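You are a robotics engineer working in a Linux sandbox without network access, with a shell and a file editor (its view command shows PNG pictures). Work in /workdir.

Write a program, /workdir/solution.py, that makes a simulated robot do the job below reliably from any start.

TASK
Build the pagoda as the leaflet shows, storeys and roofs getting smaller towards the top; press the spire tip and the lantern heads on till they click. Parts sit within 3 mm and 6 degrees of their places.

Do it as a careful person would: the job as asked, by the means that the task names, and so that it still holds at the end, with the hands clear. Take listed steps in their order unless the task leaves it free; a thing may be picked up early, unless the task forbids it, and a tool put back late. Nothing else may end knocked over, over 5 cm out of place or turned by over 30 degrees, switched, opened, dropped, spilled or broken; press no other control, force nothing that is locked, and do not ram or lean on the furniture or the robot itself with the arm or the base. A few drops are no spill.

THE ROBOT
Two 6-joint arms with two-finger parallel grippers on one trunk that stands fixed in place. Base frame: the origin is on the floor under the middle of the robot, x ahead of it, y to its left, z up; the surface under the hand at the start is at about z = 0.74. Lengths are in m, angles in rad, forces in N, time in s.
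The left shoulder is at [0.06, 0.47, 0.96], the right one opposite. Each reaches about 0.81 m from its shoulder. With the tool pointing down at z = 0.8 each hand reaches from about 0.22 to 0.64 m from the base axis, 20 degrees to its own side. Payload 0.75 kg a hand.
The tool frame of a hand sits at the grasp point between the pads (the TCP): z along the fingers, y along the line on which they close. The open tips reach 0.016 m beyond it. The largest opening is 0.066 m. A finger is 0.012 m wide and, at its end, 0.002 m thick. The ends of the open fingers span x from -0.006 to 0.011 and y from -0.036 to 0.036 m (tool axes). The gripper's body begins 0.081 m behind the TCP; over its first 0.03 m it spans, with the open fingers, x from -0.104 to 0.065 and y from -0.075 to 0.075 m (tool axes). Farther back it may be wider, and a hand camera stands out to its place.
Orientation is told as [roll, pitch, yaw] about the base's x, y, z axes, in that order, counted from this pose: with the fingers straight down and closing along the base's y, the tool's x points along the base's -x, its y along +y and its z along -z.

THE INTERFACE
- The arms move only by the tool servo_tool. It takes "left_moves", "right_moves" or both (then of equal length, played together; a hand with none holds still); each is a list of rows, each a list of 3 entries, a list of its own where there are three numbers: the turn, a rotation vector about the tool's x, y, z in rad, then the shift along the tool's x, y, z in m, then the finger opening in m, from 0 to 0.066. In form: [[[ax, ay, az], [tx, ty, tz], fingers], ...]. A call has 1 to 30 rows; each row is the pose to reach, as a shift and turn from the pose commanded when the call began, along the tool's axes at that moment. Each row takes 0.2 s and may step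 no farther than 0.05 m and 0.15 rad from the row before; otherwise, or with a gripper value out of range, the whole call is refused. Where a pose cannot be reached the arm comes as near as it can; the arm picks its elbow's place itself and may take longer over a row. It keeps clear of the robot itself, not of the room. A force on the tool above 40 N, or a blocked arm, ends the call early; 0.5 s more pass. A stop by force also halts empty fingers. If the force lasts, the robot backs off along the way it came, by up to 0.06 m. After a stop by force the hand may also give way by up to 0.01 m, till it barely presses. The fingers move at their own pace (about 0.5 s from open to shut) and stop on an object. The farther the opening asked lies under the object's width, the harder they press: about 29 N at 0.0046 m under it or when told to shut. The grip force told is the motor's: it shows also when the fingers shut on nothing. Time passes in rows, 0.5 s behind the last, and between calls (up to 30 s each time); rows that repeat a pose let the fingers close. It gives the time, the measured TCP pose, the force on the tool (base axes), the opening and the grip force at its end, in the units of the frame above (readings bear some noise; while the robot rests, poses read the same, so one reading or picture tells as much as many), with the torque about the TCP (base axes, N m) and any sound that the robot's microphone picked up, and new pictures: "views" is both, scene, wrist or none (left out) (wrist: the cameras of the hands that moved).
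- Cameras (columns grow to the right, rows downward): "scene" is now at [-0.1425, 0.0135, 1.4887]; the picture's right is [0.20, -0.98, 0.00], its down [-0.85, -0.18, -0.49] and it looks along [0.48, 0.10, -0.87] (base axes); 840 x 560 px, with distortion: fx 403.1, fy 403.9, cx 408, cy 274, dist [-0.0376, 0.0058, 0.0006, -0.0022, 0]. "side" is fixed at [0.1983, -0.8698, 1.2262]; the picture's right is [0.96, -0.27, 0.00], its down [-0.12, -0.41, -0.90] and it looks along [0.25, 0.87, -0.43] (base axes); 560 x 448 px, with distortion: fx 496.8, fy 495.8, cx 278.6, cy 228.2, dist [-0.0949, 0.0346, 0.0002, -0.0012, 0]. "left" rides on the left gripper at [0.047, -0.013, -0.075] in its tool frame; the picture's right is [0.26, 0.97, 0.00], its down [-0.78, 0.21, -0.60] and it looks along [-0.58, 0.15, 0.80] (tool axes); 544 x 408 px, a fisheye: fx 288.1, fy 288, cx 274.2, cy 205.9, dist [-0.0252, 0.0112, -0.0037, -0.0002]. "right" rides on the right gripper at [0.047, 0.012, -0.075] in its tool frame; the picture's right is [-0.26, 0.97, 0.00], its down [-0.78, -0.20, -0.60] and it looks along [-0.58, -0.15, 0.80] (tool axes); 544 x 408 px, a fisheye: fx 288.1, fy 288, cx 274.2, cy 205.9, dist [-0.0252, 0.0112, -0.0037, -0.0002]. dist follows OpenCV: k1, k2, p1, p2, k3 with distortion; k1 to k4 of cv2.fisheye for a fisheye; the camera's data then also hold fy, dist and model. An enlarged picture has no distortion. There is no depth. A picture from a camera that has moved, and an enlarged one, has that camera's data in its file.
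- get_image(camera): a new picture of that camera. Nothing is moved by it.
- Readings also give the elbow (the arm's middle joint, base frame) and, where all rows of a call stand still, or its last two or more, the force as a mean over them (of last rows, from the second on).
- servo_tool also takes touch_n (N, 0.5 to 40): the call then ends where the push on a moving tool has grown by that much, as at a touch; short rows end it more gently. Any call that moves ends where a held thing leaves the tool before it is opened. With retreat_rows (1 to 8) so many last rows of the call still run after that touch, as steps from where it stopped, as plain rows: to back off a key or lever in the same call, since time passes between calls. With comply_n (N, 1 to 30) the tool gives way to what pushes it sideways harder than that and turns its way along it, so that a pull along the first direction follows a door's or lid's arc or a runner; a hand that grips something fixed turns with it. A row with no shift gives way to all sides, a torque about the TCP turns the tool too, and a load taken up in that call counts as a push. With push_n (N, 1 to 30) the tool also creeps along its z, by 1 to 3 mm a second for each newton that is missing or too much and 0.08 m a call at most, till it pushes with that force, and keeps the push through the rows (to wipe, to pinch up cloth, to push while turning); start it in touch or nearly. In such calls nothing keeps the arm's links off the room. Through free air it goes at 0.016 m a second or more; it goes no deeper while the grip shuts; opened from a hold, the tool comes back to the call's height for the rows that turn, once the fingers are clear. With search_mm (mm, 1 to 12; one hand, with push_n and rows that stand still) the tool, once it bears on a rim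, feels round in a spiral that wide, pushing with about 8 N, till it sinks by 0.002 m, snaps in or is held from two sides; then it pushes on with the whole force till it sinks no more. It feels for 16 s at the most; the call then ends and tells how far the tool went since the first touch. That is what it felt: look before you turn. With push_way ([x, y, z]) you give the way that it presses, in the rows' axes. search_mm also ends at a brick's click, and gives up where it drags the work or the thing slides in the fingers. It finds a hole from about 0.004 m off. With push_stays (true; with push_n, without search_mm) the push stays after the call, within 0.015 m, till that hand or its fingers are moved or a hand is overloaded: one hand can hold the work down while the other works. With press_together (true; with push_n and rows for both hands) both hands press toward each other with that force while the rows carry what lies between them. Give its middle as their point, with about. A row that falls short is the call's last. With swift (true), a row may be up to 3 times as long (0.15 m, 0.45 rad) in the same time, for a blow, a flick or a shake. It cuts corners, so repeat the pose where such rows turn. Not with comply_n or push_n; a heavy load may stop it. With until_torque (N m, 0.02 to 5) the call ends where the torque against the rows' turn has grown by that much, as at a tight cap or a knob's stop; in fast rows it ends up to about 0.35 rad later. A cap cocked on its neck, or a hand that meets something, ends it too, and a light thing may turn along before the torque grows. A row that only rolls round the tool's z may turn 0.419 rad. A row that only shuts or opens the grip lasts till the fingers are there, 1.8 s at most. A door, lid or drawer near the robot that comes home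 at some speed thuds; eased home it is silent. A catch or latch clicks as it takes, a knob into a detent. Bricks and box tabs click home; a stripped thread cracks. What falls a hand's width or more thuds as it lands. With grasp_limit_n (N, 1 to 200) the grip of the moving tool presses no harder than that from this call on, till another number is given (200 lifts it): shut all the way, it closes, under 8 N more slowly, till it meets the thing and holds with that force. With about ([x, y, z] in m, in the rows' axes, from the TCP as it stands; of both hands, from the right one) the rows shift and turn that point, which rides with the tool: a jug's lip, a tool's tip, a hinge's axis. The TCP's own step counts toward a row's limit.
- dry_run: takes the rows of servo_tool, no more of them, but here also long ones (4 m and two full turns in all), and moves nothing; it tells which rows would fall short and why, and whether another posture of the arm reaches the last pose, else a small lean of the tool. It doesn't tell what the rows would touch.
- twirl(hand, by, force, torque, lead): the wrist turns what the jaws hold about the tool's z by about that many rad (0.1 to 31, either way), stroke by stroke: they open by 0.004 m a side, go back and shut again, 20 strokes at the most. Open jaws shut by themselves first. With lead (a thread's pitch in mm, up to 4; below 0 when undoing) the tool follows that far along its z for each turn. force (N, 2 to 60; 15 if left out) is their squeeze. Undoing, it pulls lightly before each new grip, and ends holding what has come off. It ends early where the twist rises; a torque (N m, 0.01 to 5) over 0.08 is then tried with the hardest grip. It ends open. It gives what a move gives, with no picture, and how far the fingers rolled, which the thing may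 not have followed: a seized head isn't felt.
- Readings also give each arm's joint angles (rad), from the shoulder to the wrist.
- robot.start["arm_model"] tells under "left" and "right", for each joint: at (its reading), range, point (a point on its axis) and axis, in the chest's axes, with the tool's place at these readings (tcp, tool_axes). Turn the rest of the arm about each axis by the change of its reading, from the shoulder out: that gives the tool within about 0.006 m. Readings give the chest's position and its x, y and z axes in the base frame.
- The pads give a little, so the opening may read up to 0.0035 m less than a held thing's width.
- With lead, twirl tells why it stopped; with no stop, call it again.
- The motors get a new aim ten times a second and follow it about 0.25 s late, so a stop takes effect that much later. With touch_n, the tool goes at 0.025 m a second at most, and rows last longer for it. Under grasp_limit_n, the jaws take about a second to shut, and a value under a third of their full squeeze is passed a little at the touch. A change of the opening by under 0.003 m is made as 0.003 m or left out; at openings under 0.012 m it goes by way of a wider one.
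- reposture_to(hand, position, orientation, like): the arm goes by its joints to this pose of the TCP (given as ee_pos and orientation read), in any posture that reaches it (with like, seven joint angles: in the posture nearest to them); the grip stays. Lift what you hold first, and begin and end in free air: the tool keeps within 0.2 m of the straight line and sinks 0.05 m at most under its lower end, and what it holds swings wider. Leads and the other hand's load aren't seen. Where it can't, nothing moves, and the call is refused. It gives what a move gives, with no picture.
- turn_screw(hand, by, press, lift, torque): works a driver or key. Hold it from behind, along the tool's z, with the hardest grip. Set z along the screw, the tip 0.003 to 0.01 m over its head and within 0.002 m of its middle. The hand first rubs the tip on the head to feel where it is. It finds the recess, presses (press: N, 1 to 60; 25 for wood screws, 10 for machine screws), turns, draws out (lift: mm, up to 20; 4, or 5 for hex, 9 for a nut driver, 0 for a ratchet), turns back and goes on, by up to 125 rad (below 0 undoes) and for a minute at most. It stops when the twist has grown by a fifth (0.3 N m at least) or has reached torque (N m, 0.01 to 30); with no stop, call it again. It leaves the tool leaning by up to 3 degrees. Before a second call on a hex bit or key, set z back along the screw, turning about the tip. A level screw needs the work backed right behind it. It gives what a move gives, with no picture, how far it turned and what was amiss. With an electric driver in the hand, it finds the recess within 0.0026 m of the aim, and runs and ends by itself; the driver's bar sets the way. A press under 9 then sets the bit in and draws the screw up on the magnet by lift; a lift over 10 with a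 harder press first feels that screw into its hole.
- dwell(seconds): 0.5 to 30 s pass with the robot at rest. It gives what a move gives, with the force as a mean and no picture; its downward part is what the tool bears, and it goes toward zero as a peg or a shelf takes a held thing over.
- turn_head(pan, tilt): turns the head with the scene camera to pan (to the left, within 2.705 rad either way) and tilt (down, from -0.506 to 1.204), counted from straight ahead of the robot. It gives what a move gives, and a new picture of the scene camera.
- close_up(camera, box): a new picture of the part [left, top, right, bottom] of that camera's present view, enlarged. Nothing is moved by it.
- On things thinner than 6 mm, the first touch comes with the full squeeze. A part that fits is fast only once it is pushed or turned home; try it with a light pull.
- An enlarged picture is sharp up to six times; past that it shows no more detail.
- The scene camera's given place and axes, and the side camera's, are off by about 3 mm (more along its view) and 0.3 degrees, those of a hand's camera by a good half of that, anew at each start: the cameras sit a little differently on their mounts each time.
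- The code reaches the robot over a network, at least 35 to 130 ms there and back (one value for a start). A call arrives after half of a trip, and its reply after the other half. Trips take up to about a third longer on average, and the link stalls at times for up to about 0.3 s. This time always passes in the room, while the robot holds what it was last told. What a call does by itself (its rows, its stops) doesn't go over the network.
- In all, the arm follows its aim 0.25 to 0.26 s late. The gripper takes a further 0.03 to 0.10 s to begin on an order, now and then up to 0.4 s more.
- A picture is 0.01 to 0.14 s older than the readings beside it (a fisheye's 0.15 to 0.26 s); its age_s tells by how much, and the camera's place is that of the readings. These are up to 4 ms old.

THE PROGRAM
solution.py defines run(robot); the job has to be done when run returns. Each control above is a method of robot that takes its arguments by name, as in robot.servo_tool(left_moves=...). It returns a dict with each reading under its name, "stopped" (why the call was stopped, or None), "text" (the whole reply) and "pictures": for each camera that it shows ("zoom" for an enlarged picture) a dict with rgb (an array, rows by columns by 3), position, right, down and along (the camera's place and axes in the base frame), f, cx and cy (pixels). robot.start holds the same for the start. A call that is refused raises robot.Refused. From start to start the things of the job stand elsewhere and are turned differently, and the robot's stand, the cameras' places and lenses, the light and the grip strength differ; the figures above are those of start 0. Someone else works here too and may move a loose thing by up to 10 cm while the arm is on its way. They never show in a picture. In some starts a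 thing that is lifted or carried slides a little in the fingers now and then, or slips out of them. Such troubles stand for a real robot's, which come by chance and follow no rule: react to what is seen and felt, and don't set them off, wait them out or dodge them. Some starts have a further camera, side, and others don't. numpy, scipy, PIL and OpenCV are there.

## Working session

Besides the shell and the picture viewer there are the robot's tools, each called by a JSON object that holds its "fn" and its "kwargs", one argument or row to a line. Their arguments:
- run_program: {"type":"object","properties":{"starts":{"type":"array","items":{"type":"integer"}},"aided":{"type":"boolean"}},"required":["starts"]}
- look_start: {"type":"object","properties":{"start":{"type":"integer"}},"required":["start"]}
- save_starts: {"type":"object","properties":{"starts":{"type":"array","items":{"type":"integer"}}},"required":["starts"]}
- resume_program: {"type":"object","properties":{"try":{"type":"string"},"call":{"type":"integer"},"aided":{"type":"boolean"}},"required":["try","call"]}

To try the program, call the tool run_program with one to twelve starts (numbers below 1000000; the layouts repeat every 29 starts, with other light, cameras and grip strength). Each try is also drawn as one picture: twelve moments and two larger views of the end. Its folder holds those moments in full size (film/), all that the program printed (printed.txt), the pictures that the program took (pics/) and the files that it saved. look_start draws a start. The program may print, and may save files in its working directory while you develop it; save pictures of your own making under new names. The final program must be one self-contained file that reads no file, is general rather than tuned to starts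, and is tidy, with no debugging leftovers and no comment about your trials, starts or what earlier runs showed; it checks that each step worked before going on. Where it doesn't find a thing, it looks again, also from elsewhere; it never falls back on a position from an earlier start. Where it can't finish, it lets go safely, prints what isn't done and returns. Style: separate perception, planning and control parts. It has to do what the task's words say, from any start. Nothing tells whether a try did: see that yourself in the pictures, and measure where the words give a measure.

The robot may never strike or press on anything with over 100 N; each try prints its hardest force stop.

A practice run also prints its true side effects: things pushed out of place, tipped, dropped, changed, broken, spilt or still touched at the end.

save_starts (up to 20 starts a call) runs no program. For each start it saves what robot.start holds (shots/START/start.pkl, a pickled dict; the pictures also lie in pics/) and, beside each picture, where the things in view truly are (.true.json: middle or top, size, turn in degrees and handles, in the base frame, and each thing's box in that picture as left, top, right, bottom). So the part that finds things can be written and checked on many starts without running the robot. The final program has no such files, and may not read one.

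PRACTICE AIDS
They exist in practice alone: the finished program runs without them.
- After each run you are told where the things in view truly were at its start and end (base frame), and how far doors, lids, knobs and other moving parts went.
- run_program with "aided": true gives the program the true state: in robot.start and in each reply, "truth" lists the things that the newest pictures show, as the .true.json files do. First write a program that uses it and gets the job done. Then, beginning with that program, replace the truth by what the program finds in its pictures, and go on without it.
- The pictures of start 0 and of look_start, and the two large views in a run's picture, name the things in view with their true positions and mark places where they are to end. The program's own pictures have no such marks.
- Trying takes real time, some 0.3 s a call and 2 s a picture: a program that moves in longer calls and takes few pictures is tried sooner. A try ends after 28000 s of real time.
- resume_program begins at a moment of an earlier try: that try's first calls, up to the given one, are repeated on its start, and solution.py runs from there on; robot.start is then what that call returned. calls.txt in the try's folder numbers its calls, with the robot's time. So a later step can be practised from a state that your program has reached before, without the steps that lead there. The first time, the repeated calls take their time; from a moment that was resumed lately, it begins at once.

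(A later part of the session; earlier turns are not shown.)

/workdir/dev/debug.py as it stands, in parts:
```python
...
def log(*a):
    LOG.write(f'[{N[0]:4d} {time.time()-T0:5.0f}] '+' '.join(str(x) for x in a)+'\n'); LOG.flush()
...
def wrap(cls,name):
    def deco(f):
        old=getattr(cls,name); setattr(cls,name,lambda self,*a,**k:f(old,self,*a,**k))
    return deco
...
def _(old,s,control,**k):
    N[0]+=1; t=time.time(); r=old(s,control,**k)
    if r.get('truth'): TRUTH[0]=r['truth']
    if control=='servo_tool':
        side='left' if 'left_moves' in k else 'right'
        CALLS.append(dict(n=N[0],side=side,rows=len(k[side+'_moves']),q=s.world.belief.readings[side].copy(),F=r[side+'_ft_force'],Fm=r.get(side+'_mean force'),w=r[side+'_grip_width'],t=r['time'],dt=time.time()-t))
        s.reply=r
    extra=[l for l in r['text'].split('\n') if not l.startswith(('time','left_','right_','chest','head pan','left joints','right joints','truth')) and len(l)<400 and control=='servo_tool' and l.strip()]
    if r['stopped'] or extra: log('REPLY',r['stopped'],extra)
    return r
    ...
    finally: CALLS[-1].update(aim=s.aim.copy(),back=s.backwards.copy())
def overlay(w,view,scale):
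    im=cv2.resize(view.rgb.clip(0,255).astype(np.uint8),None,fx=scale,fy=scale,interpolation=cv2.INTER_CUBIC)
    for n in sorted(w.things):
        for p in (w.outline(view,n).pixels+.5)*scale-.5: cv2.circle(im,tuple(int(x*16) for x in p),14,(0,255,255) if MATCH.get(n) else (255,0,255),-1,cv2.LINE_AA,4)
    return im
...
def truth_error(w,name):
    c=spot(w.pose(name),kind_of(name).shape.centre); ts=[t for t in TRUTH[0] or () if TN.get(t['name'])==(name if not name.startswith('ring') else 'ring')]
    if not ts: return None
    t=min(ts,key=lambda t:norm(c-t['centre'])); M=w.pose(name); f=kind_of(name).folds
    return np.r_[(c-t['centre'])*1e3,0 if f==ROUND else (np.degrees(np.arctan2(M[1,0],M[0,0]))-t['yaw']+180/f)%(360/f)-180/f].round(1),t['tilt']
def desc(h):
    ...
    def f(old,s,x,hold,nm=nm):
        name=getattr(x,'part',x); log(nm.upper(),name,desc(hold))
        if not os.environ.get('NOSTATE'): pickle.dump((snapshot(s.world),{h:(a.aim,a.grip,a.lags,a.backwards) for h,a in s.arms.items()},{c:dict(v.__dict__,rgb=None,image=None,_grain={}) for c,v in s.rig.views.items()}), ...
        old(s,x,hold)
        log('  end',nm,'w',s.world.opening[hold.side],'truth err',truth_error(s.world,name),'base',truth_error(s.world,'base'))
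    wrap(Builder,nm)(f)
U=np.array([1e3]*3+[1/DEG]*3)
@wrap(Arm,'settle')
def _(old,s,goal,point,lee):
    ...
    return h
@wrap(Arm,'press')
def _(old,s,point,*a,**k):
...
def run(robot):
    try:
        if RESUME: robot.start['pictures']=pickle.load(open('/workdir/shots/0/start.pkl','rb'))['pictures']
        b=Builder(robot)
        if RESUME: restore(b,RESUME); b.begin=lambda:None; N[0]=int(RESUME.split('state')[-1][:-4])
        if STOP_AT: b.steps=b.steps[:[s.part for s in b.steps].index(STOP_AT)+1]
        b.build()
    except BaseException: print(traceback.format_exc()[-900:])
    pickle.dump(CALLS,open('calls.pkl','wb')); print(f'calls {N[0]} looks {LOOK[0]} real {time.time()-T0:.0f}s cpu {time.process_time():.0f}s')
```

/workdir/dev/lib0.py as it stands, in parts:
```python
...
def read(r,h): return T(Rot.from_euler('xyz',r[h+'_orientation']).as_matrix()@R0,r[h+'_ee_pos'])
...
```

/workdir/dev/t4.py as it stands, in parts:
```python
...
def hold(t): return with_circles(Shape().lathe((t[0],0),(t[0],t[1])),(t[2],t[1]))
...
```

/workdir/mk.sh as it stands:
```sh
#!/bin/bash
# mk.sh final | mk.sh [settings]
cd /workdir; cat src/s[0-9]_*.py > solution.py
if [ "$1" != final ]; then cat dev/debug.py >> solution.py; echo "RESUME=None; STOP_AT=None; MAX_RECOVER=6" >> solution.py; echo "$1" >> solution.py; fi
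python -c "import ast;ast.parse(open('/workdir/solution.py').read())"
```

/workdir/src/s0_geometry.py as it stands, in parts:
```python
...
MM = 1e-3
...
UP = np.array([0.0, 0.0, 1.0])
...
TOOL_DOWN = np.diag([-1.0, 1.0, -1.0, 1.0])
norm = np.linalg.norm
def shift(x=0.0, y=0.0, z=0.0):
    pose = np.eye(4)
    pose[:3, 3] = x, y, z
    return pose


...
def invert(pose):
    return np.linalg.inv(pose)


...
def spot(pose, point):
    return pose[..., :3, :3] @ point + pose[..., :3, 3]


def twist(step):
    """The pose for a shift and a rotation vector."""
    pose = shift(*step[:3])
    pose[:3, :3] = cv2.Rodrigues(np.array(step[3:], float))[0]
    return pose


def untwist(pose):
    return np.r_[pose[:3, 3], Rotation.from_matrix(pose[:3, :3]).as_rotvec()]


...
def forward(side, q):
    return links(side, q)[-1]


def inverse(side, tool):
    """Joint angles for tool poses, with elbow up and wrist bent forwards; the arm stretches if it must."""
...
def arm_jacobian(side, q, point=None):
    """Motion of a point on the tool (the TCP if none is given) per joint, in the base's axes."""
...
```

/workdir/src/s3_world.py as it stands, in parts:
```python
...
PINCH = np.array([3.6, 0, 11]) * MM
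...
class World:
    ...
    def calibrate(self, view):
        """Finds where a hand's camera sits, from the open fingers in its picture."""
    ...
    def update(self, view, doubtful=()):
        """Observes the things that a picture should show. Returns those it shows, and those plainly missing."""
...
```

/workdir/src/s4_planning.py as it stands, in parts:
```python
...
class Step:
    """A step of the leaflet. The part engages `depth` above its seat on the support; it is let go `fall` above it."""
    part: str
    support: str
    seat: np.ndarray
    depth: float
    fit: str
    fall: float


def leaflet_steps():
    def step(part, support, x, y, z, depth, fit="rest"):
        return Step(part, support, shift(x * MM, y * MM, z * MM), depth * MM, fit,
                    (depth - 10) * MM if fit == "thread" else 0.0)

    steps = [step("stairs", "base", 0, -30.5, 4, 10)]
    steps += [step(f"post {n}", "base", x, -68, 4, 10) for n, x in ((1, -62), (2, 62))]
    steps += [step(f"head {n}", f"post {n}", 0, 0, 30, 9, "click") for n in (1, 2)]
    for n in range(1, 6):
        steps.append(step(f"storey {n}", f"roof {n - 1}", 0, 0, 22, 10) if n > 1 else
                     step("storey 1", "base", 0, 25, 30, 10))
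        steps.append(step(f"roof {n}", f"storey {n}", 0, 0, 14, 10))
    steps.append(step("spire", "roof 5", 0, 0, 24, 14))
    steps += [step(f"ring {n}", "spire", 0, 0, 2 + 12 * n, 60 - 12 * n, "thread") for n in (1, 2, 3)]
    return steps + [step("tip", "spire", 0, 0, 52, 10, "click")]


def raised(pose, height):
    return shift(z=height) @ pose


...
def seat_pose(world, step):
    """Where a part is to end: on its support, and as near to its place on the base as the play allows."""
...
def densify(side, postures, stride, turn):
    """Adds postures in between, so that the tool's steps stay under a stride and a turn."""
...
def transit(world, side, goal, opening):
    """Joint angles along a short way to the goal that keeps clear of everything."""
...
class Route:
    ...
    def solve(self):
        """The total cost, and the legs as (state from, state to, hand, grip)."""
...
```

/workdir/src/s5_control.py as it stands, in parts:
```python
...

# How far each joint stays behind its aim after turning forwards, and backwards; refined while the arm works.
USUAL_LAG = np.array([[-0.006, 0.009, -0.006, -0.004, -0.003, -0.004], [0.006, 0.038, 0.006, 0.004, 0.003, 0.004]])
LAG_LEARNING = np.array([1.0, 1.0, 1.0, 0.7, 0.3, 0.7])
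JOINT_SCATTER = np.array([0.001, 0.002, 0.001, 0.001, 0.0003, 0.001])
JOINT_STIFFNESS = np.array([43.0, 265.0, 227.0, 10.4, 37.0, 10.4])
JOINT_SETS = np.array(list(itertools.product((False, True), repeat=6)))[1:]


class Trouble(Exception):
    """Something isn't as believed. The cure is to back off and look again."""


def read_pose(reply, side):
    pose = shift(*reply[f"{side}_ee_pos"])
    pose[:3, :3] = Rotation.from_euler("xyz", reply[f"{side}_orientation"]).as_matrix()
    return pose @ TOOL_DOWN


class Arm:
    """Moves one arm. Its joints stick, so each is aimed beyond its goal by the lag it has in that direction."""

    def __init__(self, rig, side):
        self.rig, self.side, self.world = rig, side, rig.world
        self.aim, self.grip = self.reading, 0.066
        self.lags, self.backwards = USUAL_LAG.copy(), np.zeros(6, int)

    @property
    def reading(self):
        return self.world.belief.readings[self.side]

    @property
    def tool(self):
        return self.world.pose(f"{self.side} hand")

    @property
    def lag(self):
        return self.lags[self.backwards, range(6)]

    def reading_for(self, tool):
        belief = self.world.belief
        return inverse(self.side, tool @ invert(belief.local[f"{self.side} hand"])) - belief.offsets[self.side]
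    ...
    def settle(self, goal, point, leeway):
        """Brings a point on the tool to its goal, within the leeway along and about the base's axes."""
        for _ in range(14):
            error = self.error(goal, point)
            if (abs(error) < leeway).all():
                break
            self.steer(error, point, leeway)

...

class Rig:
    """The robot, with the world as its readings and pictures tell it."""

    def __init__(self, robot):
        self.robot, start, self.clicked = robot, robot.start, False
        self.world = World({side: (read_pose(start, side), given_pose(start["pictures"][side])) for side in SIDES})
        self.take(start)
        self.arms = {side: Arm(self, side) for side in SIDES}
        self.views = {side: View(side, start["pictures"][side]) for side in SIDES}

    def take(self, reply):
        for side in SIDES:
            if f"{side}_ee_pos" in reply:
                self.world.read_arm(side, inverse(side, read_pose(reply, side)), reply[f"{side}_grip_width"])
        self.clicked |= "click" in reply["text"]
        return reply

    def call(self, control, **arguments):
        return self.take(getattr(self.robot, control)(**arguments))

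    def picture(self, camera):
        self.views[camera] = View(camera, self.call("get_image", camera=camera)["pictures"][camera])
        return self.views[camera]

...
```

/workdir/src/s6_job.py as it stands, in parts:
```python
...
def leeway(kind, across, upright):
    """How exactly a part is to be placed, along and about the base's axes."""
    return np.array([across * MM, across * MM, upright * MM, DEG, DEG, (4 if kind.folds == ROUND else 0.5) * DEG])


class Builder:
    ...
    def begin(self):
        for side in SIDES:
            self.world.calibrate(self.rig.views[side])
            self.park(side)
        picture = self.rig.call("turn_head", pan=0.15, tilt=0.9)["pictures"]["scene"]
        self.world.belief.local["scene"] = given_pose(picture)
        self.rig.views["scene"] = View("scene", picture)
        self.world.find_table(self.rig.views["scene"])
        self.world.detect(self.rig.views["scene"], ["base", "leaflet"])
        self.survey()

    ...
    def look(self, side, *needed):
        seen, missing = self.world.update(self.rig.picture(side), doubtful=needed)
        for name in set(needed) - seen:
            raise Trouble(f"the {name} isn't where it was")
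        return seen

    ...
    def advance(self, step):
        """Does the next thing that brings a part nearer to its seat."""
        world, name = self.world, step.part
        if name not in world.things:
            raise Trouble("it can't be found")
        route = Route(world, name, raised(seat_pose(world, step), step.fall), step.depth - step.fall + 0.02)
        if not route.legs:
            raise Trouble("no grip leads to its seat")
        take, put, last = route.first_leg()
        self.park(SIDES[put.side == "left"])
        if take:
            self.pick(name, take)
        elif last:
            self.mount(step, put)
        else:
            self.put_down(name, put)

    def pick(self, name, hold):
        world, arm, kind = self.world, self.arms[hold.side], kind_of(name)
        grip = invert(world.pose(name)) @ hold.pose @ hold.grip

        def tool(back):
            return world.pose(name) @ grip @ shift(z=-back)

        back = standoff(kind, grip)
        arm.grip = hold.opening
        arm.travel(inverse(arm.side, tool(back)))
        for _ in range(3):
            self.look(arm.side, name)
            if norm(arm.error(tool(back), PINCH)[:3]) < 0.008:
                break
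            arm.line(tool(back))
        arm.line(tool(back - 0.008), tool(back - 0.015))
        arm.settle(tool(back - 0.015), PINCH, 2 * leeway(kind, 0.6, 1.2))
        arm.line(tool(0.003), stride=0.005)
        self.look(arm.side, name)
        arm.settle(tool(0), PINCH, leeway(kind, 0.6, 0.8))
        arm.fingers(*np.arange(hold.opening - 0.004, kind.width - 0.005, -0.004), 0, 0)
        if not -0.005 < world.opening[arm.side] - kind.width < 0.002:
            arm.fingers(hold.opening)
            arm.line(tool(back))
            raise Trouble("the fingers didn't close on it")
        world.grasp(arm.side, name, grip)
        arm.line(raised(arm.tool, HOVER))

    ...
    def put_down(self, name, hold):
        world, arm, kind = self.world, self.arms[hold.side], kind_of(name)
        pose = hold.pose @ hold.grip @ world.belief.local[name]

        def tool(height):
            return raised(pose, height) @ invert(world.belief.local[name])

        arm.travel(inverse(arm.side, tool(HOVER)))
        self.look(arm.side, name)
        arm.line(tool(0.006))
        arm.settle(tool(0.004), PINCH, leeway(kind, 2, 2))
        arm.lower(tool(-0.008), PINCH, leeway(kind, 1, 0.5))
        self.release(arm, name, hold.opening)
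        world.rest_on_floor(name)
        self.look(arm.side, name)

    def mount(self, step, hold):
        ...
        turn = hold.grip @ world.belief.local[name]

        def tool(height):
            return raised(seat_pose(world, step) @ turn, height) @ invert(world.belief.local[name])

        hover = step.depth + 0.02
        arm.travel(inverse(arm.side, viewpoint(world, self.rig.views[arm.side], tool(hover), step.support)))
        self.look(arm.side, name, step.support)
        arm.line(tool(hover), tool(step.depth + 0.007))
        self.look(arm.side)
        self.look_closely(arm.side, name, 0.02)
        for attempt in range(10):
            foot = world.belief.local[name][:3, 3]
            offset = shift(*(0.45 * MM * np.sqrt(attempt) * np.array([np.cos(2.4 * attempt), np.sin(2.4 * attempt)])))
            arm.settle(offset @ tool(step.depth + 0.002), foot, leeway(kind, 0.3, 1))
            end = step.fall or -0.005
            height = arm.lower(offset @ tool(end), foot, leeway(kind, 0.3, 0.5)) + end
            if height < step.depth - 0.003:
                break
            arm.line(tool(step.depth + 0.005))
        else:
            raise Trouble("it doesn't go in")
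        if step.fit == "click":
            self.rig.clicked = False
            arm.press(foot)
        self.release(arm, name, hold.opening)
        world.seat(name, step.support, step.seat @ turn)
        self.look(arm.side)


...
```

```bash
cd /workdir; cp src/s5_control.py dev/old_s5.py; cp src/s6_job.py dev/old_s6.py
python - <<'E'
s=open('src/s5_control.py').read()
a=s.index('# How far each joint stays'); b=s.index('class Rig:')
new='''# How far each joint stays behind its aim after turning forwards, and backwards; refined while the arm works.
USUAL_LAG = np.array([[-5, 7, 4, -3, -3, -4], [5, 35, 14, 3, 2, 4]]) * 1e-3
STICKING = np.array([1.5, 1.0, 2.0, 3.0, 2.5, 4.0]) * 1e-3
RUN_UPS = np.array(list(itertools.product((-1, 1), repeat=6))) * np.array([8, 12, 10, 16, 18, 16]) * 1e-3
JOINT_STIFFNESS = np.array([43.0, 265.0, 227.0, 10.4, 37.0, 10.4])


class Trouble(Exception):
    """Something isn't as believed. The cure is to back off and look again."""


def read_pose(reply, side):
    pose = shift(*reply[f"{side}_ee_pos"])
    pose[:3, :3] = Rotation.from_euler("xyz", reply[f"{side}_orientation"]).as_matrix()
    return pose @ TOOL_DOWN


class Arm:
    """Moves one arm. Its joints stick, so each is aimed beyond its goal by the lag it has in that direction."""

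    def __init__(self, rig, side):
        self.rig, self.side, self.world = rig, side, rig.world
        self.aim, self.grip = self.reading, 0.066
        self.lags, self.backwards = USUAL_LAG.copy(), np.zeros(6, int)

    @property
    def reading(self):
        return self.world.belief.readings[self.side]

    @property
    def tool(self):
        return self.world.pose(f"{self.side} hand")

    @property
    def lag(self):
        return self.lags[self.backwards, range(6)]

    def reading_for(self, tool):
        belief = self.world.belief
        return inverse(self.side, tool @ invert(belief.local[f"{self.side} hand"])) - belief.offsets[self.side]

    def jacobian(self, point):
        return arm_jacobian(self.side, self.reading + self.world.belief.offsets[self.side], spot(self.tool, point))

    def error(self, goal, point):
        """The way from the tool to a goal, for a point on the tool, in the base's axes."""
        return np.r_[spot(goal, point) - spot(self.tool, point), untwist(goal @ invert(self.tool))[3:]]

    def send(self, aims, grips=(), rests=2):
        """Plays joint aims, then finger openings, then rows at rest."""
        aims = list(densify(self.side, [self.aim, *aims], 0.035, 0.12)[1:])
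        rows = [(aim, self.grip) for aim in aims] + [((aims or [self.aim])[-1], grip) for grip in grips]
        rows += rows[-1:] * rests
        for first in range(0, len(rows), 24):
            chunk, origin = rows[first:first + 24], invert(forward(self.side, self.aim))
            steps = [untwist(origin @ forward(self.side, aim)).tolist() for aim, _ in chunk]
            moves = [[step[3:], step[:3], float(grip)] for step, (_, grip) in zip(steps, chunk)]
            reply = self.rig.call("servo_tool", views="none", **{f"{self.side}_moves": moves})
            self.aim, self.grip = chunk[-1]
            if reply["stopped"] or "out of reach" in reply["text"]:
                self.aim = self.reading
                raise Trouble(f"the {self.side} arm was stopped: {reply['stopped'] or 'out of reach'}")

    def set_aim(self, aim):
        """A short move by the joints, which is more exact than rows are."""
        pose = forward(self.side, aim) @ TOOL_DOWN
        reply = self.rig.call("reposture_to", hand=self.side, position=pose[:3, 3].tolist(),
                              orientation=Rotation.from_matrix(pose[:3, :3]).as_euler("xyz").tolist(),
                              like=self.rig.joint_angles[self.side])
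        self.aim = aim
        if reply["stopped"]:
            self.aim = self.reading
            raise Trouble(f"the {self.side} arm was stopped: {reply['stopped']}")

    def aims_along(self, path):
        """Aims that lead through joint readings; a joint that turns back first takes up its slack."""
        aims, before, moved = [], self.reading, np.zeros(6, bool)
        for goal in path:
            moving = abs(goal - before) > STICKING
            self.backwards = np.where(moving, goal < before, self.backwards)
            if not aims:
                aims.append(self.aim + 0.8 * moving * (before - self.lag - self.aim))
            before, moved = np.where(moving, goal, before), moved | moving
            aims.append(np.where(moved, before - self.lag, self.aim))
        return aims

    def travel(self, goal):
        """Goes to joint angles by a way that is clear."""
        postures = densify(self.side, transit(self.world, self.side, goal, self.grip), 0.03, 0.1)
        self.send(self.aims_along(self.reading_for(forward(self.side, postures[1:]))))

    def line(self, *goals, stride=0.008):
        """Goes in straight lines."""
        poses = [self.tool]
        for goal in goals:
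            start = poses[-1]
            way = untwist(invert(start) @ goal)
            count = int(max(norm(way[:3]) / stride, norm(way[3:]) / 0.05)) + 1
            poses += [start @ twist(way * (k + 1) / count) for k in range(count)]
        self.send(self.aims_along(self.reading_for(np.array(poses[1:]))))

    def fingers(self, *openings):
        self.send([], openings, rests=1)

    def step(self, goal, learning=0.0):
        """A short move to joint readings; in free air it can teach the lags."""
        moving = abs(goal - self.reading) > STICKING
        self.set_aim(self.aims_along([goal])[-1])
        self.lags[self.backwards, range(6)] += learning * moving * (self.reading - goal)
        self.lags = np.clip(self.lags, USUAL_LAG - 0.025, USUAL_LAG + 0.025)

    def approach(self, goal, point, onward, leeway):
        """Brings a point on the tool to its goal, ready to go on in the direction onward.

        Joints that slide come to rest more evenly than joints that are nudged, so each trial takes a run-up.
        """
        target = self.reading_for(goal)
        ahead = self.reading_for(shift(*0.01 * onward) @ goal) - target
        astray = norm(RUN_UPS @ self.jacobian(point)[:3].T - 0.009 * onward, axis=1)
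        run_up = RUN_UPS[np.argmin(astray + 0.4 * np.maximum(0, -np.sign(RUN_UPS) * ahead).sum(1))]
        for trial in range(6):
            self.step(target - run_up, 0.5)
            self.step(target, 0.6 if trial else 0.9)
            if (abs(self.error(goal, point)) < leeway * (1 + 0.25 * trial)).all():
                break

    def lower(self, goal, point, stride=0.004):
        """Goes down to the goal in short steps, or until it meets something. Tells how far above it ends."""
        height, stuck = -self.error(goal, point)[2], 0
        while height > 1.2 * MM and stuck < 2:
            self.step(self.reading_for(raised(goal, max(height - stride - stuck * MM, 0))))
            before, height = height, -self.error(goal, point)[2]
            stuck = stuck + 1 if before - height < MM else 0
        return height

    def press(self, point):
        """Pushes straight down, harder and harder, until a click is heard."""
        origin = spot(self.tool, point)
        for _ in range(12):
            reach = self.jacobian(point)[:3]
            give = reach / JOINT_STIFFNESS @ reach.T
            sideways = np.linalg.solve(give[:2, :2], 0.6 * (origin - spot(self.tool, point))[:2])
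            self.send([self.aim + reach.T @ np.r_[sideways, -3.0] / JOINT_STIFFNESS], rests=1)
            if self.rig.clicked:
                return True
        return False

    def relax(self):
        """Takes the load off the joints without moving."""
        self.set_aim(self.reading - self.lags.mean(0))


'''
s=s[:a]+new+s[b:]
s=s.replace('''        self.robot, start, self.clicked = robot, robot.start, False
''','''        self.robot, start, self.clicked, self.joint_angles = robot, robot.start, False, {}
''').replace('''reply[f"{side}_grip_width"])
''','''reply[f"{side}_grip_width"])
                self.joint_angles[side] = list(reply[f"{side}_joint angles"])
''').replace('''        return self.take(getattr(self.robot, control)(**arguments))
''','''        try:
            return self.take(getattr(self.robot, control)(**arguments))
        except self.robot.Refused as refusal:
            raise Trouble(f"{control} was refused: {refusal}") from refusal
''')
open('src/s5_control.py','w').write(s)
s=open('src/s6_job.py').read()
s=s.replace('''            self.world.calibrate(self.rig.views[side])
''','''            self.world.calibrate(self.rig.views[side])
            self.arms[side].relax()
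''')
a=s.index('        arm.line(tool(back - 0.008), tool(back - 0.015))'); b=s.index('        arm.fingers(*np.arange(hold.opening - 0.004')
s=s[:a]+'''        above = back - 0.026
        arm.line(tool(above + 0.008))
        self.look(arm.side, name)
        arm.approach(tool(above), PINCH, tool(0)[:3, 2], leeway(kind, 1.0, 1.5))
        for _ in range(3):
            arm.step(arm.reading_for(tool(0)))
            if (abs(arm.error(tool(0), PINCH)) < leeway(kind, 1.5, 1.2) * [1, 1, 1, 2, 2, 3]).all():
                break
'''+s[b:]
s=s.replace('''        arm.line(tool(0.006))
        arm.settle(tool(0.004), PINCH, leeway(kind, 2, 2))
        arm.lower(tool(-0.008), PINCH, leeway(kind, 1, 0.5))
''','''        arm.line(tool(0.007))
        arm.lower(tool(-0.008), PINCH)
''')
s=s.replace("tool(step.depth + 0.007))","tool(step.depth + 0.009))")
a=s.index('            arm.settle(offset @ tool'); b=s.index('        else:\n            raise Trouble("it doesn\'t go in")')
s=s[:a]+'''            arm.approach(offset @ tool(step.depth + 0.002), foot, -UP, leeway(kind, 0.4, 1))
            height = arm.lower(offset @ tool(-0.004), foot) - 0.004
            if height < step.depth - (0.0015 if step.fit == "click" else 0.004):
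                break
            arm.line(tool(step.depth + 0.009))
            self.look(arm.side, name)
'''+s[b:]
s=s.replace('''        if step.fit == "click":
            self.rig.clicked = False
            arm.press(foot)
''','')
s=s.replace("raised(seat_pose(world, step), step.fall), step.depth - step.fall + 0.02)","seat_pose(world, step), step.depth + 0.02)")
open('src/s6_job.py','w').write(s)
s=open('src/s4_planning.py').read()
s=s.replace('''; it is let go `fall` above it."""''','."""').replace("    fall: float\n","").replace('''depth * MM, fit,
                    (depth - 10) * MM if fit == "thread" else 0.0)''','depth * MM, fit)')
s=s.replace('0, -30.5, 4, 10)','0, -30.5, 6, 8)').replace('x, -68, 4, 10)','x, -68, 6, 8)')
open('src/s4_planning.py','w').write(s)
s=open('dev/debug.py').read()
a=s.index("@wrap(Arm,'settle')"); b=s.index("@wrap(Arm,'press')")
s=s[:a]+'''def short(v,d=1): return '['+' '.join(f'{x:.{d}f}' for x in v)+']'
@wrap(Arm,'approach')
def _(old,s,goal,point,*a):
    tr=[]; st=s.step
    def step(*a): st(*a); tr.append(s.error(goal,point)*U)
    s.step=step
    try: old(s,goal,point,*a)
    finally: del s.step; log('  approach up',short(tr[0][:3]) if tr else '','in',*[short(t[:3]) for t in tr[1::2]],'tilt',short(tr[-1][3:]) if tr else '')
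@wrap(Arm,'lower')
def _(old,s,goal,point,*a,**k):
    tr=[]; st=s.step
    def step(*a): st(*a); tr.append(short(s.error(goal,point)[:3]*1e3)+str(round(s.rig.reply[s.side+'_ft_force'][2])))
    s.step=step
    try: h=old(s,goal,point,*a,**k)
    finally: del s.step; log('  lower',*tr,'tilt',short((s.error(goal,point)*U)[3:]))
    return h
@wrap(World,'grasp')
def _(old,s,side,name,grip):
    g=s.pose(name)@grip; T=s.pose(side+' hand'); log('  grasp off(tool)',short(untwist(invert(g@shift(*PINCH))@T@shift(*PINCH))*U)); old(s,side,name,grip)
'''+s[b:]
s=s.replace('''    if control=='servo_tool':
        side='left' if 'left_moves' in k else 'right'
        CALLS.append(dict(n=N[0],side=side,rows=len(k[side+'_moves'])''','''    if control in('servo_tool','reposture_to'):
        side=k.get('hand') or ('left' if 'left_moves' in k else 'right')
        CALLS.append(dict(n=N[0],side=side,rows=len(k.get(side+'_moves',[]))''')
s=s.replace("and control=='servo_tool' and","and control in('servo_tool','reposture_to') and")
s=s.replace('''def overlay(''','''@wrap(Arm,'set_aim')
def _(old,s,*a,**k):
    try: old(s,*a,**k)
    finally: CALLS[-1].update(aim=s.aim.copy(),back=s.backwards.copy())
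def overlay(''',1)
s=s.replace("'  end',nm,'w',s.world.opening[hold.side],'truth err',truth_error(s.world,name),'base',truth_error(s.world,'base'))","'  end',nm,'w',s.world.opening[hold.side],'truth err',truth_error(s.world,name),'on base',short(untwist(invert(s.world.pose('base'))@s.world.pose(name))[:5]*U[:5]) if nm=='mount' else '')")
s=s.replace("return np.r_[(c-t['centre'])*1e3,","return short(np.r_[(c-t['centre'])*1e3,").replace("-180/f].round(1),t['tilt']","-180/f]),t['tilt']")
s=s.replace("if STOP_AT: b.steps","if SKIP: b.steps=[x for x in b.steps if not x.part.startswith(SKIP)]\n        if STOP_AT: b.steps")
open('dev/debug.py','w').write(s)
E
sed -i 's/RESUME=None; /RESUME=None; SKIP=None; /' mk.sh; ./mk.sh "MAX_RECOVER=1; STOP_AT='roof 2'"; grep -n "fall" src/*.py
```

```text
(no output)
```

{"fn": "run_program", "kwargs": {
  "starts": [24],
  "aided": true
}}

```text
start 24: the program ran to its end; ended at 610 s after 371 calls; force stops 0; side effects: none; picture: runs/014_start24/film.png
truly, at the start (base frame, m): pagoda base middle [0.405, 0.164, 0.76], turned -83.0 degrees; stone stairs middle [0.28, 0.0, 0.761], turned -90.0 degrees; first storey middle [0.5, -0.17, 0.758], turned -90.0 degrees; first roof middle [0.516, 0.334, 0.762], turned -176.0 degrees; second storey middle [0.425, 0.0, 0.758], turned -90.0 degrees; second roof middle [0.379, 0.358, 0.762], turned -92.0 degrees; third storey middle [0.425, -0.085, 0.758], turned -90.0 degrees; third roof middle [0.558, 0.5, 0.762], turned 9.0 degrees; fourth storey middle [0.491, -0.018, 0.758], turned 56.0 degrees; fourth roof middle [0.308, 0.51, 0.762], turned -92.0 degrees; fifth storey middle [0.599, -0.12, 0.752], turned -4.0 degrees; fifth roof middle [0.416, 0.592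, 0.759], turned -119.0 degrees; spire middle [0.425, -0.175, 0.777], turned -90.0 degrees; spire ring middle [0.398, -0.258, 0.746], turned 136.0 degrees; spire ring middle [0.35, -0.055, 0.752], turned -90.0 degrees; spire ring middle [0.364, -0.106, 0.752], turned -5.0 degrees
truly, at the end (base frame, m): pagoda base middle [0.405, 0.164, 0.76], turned -83.0 degrees; stone stairs middle [0.375, 0.16, 0.761], turned -83.0 degrees; first storey middle [0.43, 0.167, 0.784], turned -83.0 degrees; first roof middle [0.431, 0.167, 0.804], turned -173.0 degrees; second storey middle [0.431, 0.167, 0.821], turned 7.0 degrees; second roof middle [0.431, 0.167, 0.842], turned -83.0 degrees; third storey middle [0.425, -0.085, 0.758], turned -90.0 degrees; third roof middle [0.558, 0.5, 0.762], turned 9.0 degrees; fourth storey middle [0.491, -0.018, 0.758], turned 56.0 degrees; fourth roof middle [0.308, 0.51, 0.762], turned -92.0 degrees; fifth storey middle [0.599, -0.12, 0.752], turned -4.0 degrees; fifth roof middle [0.416, 0.592, 0.759], turned -119.0 degrees; spire middle [0.425, -0.175, 0.777], turned -90.0 degrees; spire ring middle [0.398, -0.258, 0.746], turned 136.0 degrees; spire ring middle [0.35, -0.055, 0.752], turned -90.0 degrees; spire ring middle [0.364, -0.106, 0.752], turned -5.0 degrees
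stairs: the stairs isn't where it was
calls 371 looks 62 real 674s cpu 67s
```

```bash
cd /workdir; grep -v "  look" runs/014_start24/log.txt | cut -c1-300
```

```text
[  13    45] SURVEY missing [] 25s
[  13    45] PICK stairs left [284.  -4. 779.] lean0 o43 q[-1.13  0.82  1.25  0.    1.08 -1.14]
[  17    68] PRINT stairs: the stairs isn't where it was
[  26    83] SURVEY missing [] 3s
[  26    83] PICK stairs left [371.   6. 779.] lean0 o43 q[-0.98  0.95  0.99  0.    1.2  -0.95]
[  34    97]   approach up [-0.2 1.0 -8.3] in [0.3 0.9 0.5] tilt [-0.0 0.2 0.1]
[  36   101]   grasp off(tool) [2.0 3.0 4.5 -0.6 0.7 -0.3]
[  37   103]   end pick w 0.0312 truth err ('[0.6 -2.2 0.1 0.7]', 1) on base 
[  37   103] MOUNT stairs left [377. 158. 775.] lean1 o43 q[-0.77  0.61  1.68 -0.02  0.86 -0.89]
[  46   118]   approach up [-0.7 1.9 -7.5] in [-1.1 1.3 -0.9] [-0.2 0.0 -0.6] tilt [-0.1 0.0 -0.0]
[  51   123]   lower [-0.0 -0.1 -10.3]3 [0.1 0.0 -5.7]3 [0.0 0.2 -2.3]7 [-0.1 0.2 -2.3]10 [-0.1 0.2 -2.3]9 tilt [-0.1 -0.0 0.0]
[  55   128]   end mount w 0.0427 truth err ('[0.6 -1.7 -0.0 0.2]', 0) on base [0.1 -30.5 5.3 0.0 0.1]
[  57   137] PICK post 1 right [ 411. -201.  782.] lean0 o23 q[ 0.66  0.58  1.7  -0.    0.86 -0.26]
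[  66   148]   approach up [-2.6 -1.7 -7.8] in [-1.4 -0.3 -1.0] [0.5 -0.5 0.0] tilt [0.0 0.4 0.1]
[  68   151]   grasp off(tool) [0.0 -0.1 0.3 -0.2 -0.0 -0.0]
[  69   153]   end pick w 0.0108 truth err None on base 
[  69   155] PUT_DOWN post 1 right [288.  -7. 782.] lean0 o23 q[ 1.11  0.79  1.3  -0.    1.06  1.37]
[  77   174]   lower [0.1 0.9 -8.8]2 [-0.1 0.5 -7.7]8 [-0.2 0.5 -7.7]10 [-0.3 0.2 -7.7]10 tilt [0.1 -0.1 0.2]
[  81   180]   end put_down w 0.0228 truth err None on base 
[  83   188] PICK post 1 left [289.  -6. 782.] lean0 o23 q[-1.12  0.83  1.22 -0.    1.09 -1.12]
[  93   201]   approach up [1.3 0.2 -7.5] in [-0.1 -1.1 0.6] [0.3 0.6 0.1] tilt [0.2 0.2 -0.0]
[  95   205]   grasp off(tool) [0.6 2.8 3.3 -0.2 0.4 -0.5]
[  96   209]   end pick w 0.0106 truth err None on base 
[  96   209] MOUNT post 1 left [331. 213. 779.] lean0 o23 q[-0.76  0.43  2.01  0.    0.7   0.69]
[ 105   226]   approach up [-4.6 4.7 -9.0] in [-0.3 0.6 -0.5] [-0.1 -0.4 -0.5] tilt [-0.2 -0.1 -0.1]
[ 110   232]   lower [0.2 -0.2 -10.2]2 [0.1 -0.2 -6.3]2 [0.0 -0.2 -3.3]6 [-0.2 0.1 -3.1]13 [-0.3 0.2 -3.0]12 tilt [0.1 -0.1 0.0]
[ 114   237]   end mount w 0.023 truth err None on base [-62.1 -68.0 5.9 -0.1 -0.2]
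[ 114   238] PICK post 2 left [307. -76. 781.] lean15 o23 q[-1.07  1.    0.9  -0.24  1.1  -2.08]
[ 123   250]   approach up [1.8 -6.3 -0.3] in [-0.2 -0.7 1.9] [-0.6 -0.3 0.5] tilt [-0.0 -0.3 -0.0]
[ 125   253]   grasp off(tool) [2.0 -0.6 0.6 0.6 -0.0 0.2]
[ 126   256]   end pick w 0.0106 truth err None on base 
[ 126   256] MOUNT post 2 left [346.  88. 781.] lean15 o23 q[-0.98  0.82  1.26  0.12  1.29  0.43]
[ 140   279]   approach up [-0.0 0.3 -8.9] in [-0.3 3.2 -1.9] [-0.9 0.2 -0.4] [-0.7 0.1 -0.5] [-0.2 0.2 0.1] tilt [0.1 0.1 -0.0]
[ 144   283]   lower [0.7 -0.4 -9.2]2 [0.5 0.1 -4.6]3 [0.4 -0.1 -4.4]8 [0.3 -0.1 -4.3]8 tilt [-0.2 0.1 0.0]
[ 148   289]   end mount w 0.0226 truth err None on base [61.9 -68.1 6.0 0.2 -0.0]
[ 148   289] PICK head 1 left [288. 360. 767.] lean15 o36 q[-0.38  0.34  2.3  -0.13  0.75 -0.25]
[ 156   301]   approach up [-3.8 1.5 -5.6] in [-1.5 0.3 -0.9] [0.2 0.3 -0.7] tilt [-0.1 0.1 0.1]
[ 158   303]   grasp off(tool) [0.1 1.0 0.8 -0.1 0.1 0.1]
[ 159   306]   end pick w 0.0228 truth err None on base 
[ 159   307] MOUNT head 1 left [331. 211. 796.] lean15 o36 q[-0.84  0.5   1.82  0.17  1.04  0.51]
[ 170   331]   approach up [-0.3 -0.6 -4.1] in [0.6 0.6 -0.2] [-0.1 -0.8 0.2] [-0.3 0.1 0.2] tilt [-0.2 0.4 -0.2]
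[ 174   336]   lower [-0.5 0.5 -12.2]5 [-0.6 0.8 -11.0]6 [-0.8 1.0 -10.5]10 [-0.9 1.2 -9.7]9 tilt [0.3 0.4 -0.1]
[ 178   343]   end mount w 0.036 truth err None on base [-61.8 -67.7 38.5 -0.1 0.0]
[ 180   350] PICK head 2 right [ 324. -155.  765.] lean30 o36 q[ 1.01  0.8   1.45 -0.28  1.35 -0.45]
[ 187   362]   approach up [4.1 -5.0 -7.4] in [0.4 -0.4 0.4] tilt [-0.1 -0.0 -0.1]
[ 189   364]   grasp off(tool) [-0.1 0.1 1.8 0.0 0.0 -0.0]
[ 190   367]   end pick w 0.0228 truth err None on base 
[ 190   368] MOUNT head 2 right [345.  87. 795.] lean30 o36 q[1.   0.91 1.1  0.47 0.77 2.17]
[ 204   399]   approach up [6.0 -1.3 -2.9] in [-0.9 1.8 1.5] [0.6 0.9 0.8] [0.6 0.1 0.7] [0.5 0.3 0.4] tilt [0.2 -0.1 -0.2]
[ 207   402]   lower [-2.5 -0.7 -12.4]5 [-1.6 -1.8 -12.5]3 [-1.2 -2.1 -11.5]6 tilt [-0.6 0.3 0.2]
[ 221   422]   approach up [1.3 -4.0 -11.8] in [-0.7 -2.8 -6.2] [-2.4 -0.5 -5.2] [-5.3 1.0 -1.5] [7.7 -0.3 6.3] [-0.5 1.3 2.1] [1.7 1.1 4.7] tilt [0.7 -0.0 -0.2]
[ 225   427]   lower [2.3 -0.5 -7.2]5 [2.7 -0.1 -2.9]5 [2.4 -0.9 -2.3]6 [2.8 -1.5 -2.1]5 tilt [-0.2 -0.3 -0.2]
[ 227   431] REPLY None ['heard: thud, thud']
[ 229   434]   end mount w 0.036 truth err None on base [61.8 -68.2 36.4 0.2 0.0]
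[ 229   434] PICK storey 1 right [ 501. -172.  769.] lean0 o66 q[ 0.6   0.86  1.19 -0.    1.08  0.6 ]
[ 238   446]   approach up [0.8 -1.6 -7.4] in [1.2 0.5 1.4] [-1.0 0.5 -0.3] tilt [-0.3 0.3 0.2]
[ 241   449]   grasp off(tool) [-1.6 1.3 -3.0 -0.0 -0.4 -0.4]
[ 242   452]   end pick w 0.055 truth err ('[-2.6 -1.1 -0.5 0.3]', 0) on base 
[ 242   453] PUT_DOWN storey 1 right [288.  -6. 771.] lean0 o66 q[ 1.12  0.81  1.3  -0.01  1.03  1.12]
[ 249   467]   lower [0.1 -0.1 -9.6]2 [-0.1 -0.6 -6.6]5 [-0.2 -0.7 -6.6]8 [-0.3 -0.9 -6.5]9 tilt [0.2 0.0 -0.3]
[ 253   474]   end put_down w 0.0638 truth err ('[-3.1 -1.2 -0.4 -0.5]', 0) on base 
[ 256   482] PICK storey 1 left [286.  -5. 768.] lean0 o66 q[-1.13  0.85  1.23 -0.    1.06 -1.13]
[ 266   497]   approach up [2.6 -1.8 -3.3] in [-0.3 -2.1 2.6] [0.3 0.6 -0.2] tilt [-0.1 0.3 0.2]
[ 268   500]   grasp off(tool) [-0.2 0.5 0.9 0.1 0.1 -0.7]
[ 269   503]   end pick w 0.055 truth err ('[-1.6 -0.6 -1.2 0.2]', 0) on base 
[ 269   503] MOUNT storey 1 left [432. 166. 792.] lean0 o66 q[-0.68  0.66  1.5  -0.01  0.97 -0.8 ]
[ 279   522]   approach up [-0.1 1.3 -7.5] in [0.2 0.7 -1.0] [-0.6 -0.1 -0.3] [-0.4 -0.3 0.1] tilt [0.1 0.1 -0.2]
[ 284   527]   lower [-0.4 -0.5 -11.3]2 [0.5 0.3 -7.1]2 [0.3 0.4 -4.1]6 [0.3 0.4 -4.1]9 [0.3 0.4 -4.1]8 tilt [0.0 -0.0 0.1]
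[ 288   533]   end mount w 0.0638 truth err ('[-1.6 -1.0 -1.6 -0.6]', 0) on base [0.0 25.1 30.1 0.2 -0.0]
[ 288   533] PICK roof 1 left [519. 332. 784.] lean1 o35 q[-0.29  0.67  1.53 -0.    0.93 -0.35]
[ 294   541]   approach up [-1.3 1.6 -7.3] in [-0.3 0.5 -0.6] tilt [0.1 0.2 0.2]
[ 298   546]   grasp off(tool) [-0.3 0.1 1.3 -0.2 0.3 0.1]
[ 299   548]   end pick w 0.023 truth err ('[-0.7 -1.5 -2.3 -0.7]', 0) on base 
[ 299   548] MOUNT roof 1 left [432. 166. 824.] lean0 o35 q[-0.68  0.61  1.48 -0.    1.05 -0.8 ]
[ 307   565]   approach up [-0.9 1.0 -8.0] in [0.7 -0.3 1.0] [-0.4 -0.1 0.3] tilt [-0.1 0.1 0.1]
[ 312   571]   lower [0.1 0.2 -11.6]2 [0.5 0.2 -7.7]2 [0.5 0.5 -5.7]5 [0.3 0.5 -5.5]7 [0.1 0.5 -5.5]9 tilt [0.1 -0.1 -0.2]
[ 316   577]   end mount w 0.0348 truth err ('[-1.7 -1.2 -2.0 -0.3]', 0) on base [0.2 24.9 45.7 -0.3 0.2]
[ 316   577] PICK storey 2 left [416.  -1. 767.] lean15 o62 q[-1.    0.99  0.97  0.25  1.04  2.03]
[ 323   588]   approach up [3.1 -1.7 -4.6] in [0.4 -1.0 0.5] tilt [-0.1 -0.1 -0.2]
[ 325   591]   grasp off(tool) [0.8 1.3 -0.0 -0.2 -0.1 0.2]
[ 326   593]   end pick w 0.0499 truth err ('[-2.6 -2.0 -1.2 -0.5]', 0) on base 
[ 326   593] MOUNT storey 2 left [429. 160. 829.] lean15 o62 q[-0.76  0.73  1.25  0.16  1.37  0.64]
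[ 332   608]   approach up [-0.9 0.4 -7.8] in [-0.0 0.3 -0.5] tilt [0.0 0.2 0.0]
[ 337   615]   lower [0.0 0.4 -12.8]2 [-0.3 -0.0 -8.2]2 [-0.5 -0.2 -4.3]1 [-0.5 -0.3 -3.9]7 [-0.6 -0.2 -3.9]6 tilt [-0.1 0.2 0.2]
[ 341   621]   end mount w 0.0619 truth err ('[-1.9 -2.0 -1.1 -0.5]', 0) on base [0.3 25.4 67.6 -0.1 0.6]
[ 341   621] PICK roof 2 left [381. 356. 784.] lean0 o35 q[-0.34  0.35  2.14 -0.    0.66 -0.31]
[ 349   633]   approach up [-5.1 2.4 -7.9] in [-1.8 1.1 -1.0] [-0.6 -0.4 -0.5] tilt [0.0 0.4 -0.0]
[ 351   636]   grasp off(tool) [0.1 0.6 0.3 0.2 0.2 -0.3]
[ 352   638]   end pick w 0.023 truth err ('[-1.2 -1.3 -2.1 -0.4]', 1) on base 
[ 352   638] MOUNT roof 2 left [433. 166. 863.] lean1 o35 q[-0.68  0.55  1.44 -0.01  1.15 -0.79]
[ 360   654]   approach up [1.0 -0.7 -5.5] in [1.2 -0.8 1.8] [-0.4 -0.3 -0.2] tilt [0.0 -0.3 0.1]
[ 365   661]   lower [0.2 -0.9 -11.5]1 [0.3 -0.5 -6.7]2 [0.0 -0.2 -5.0]8 [-0.3 0.2 -4.9]11 [-0.6 0.4 -4.8]12 tilt [0.2 0.0 -0.0]
[ 369   668]   end mount w 0.035 truth err ('[-1.7 -2.3 -2.8 -0.2]', 0) on base [0.5 25.8 82.8 -0.4 0.3]
[ 371   674] PRINT calls 371 looks 62 real 674s cpu 67s
```

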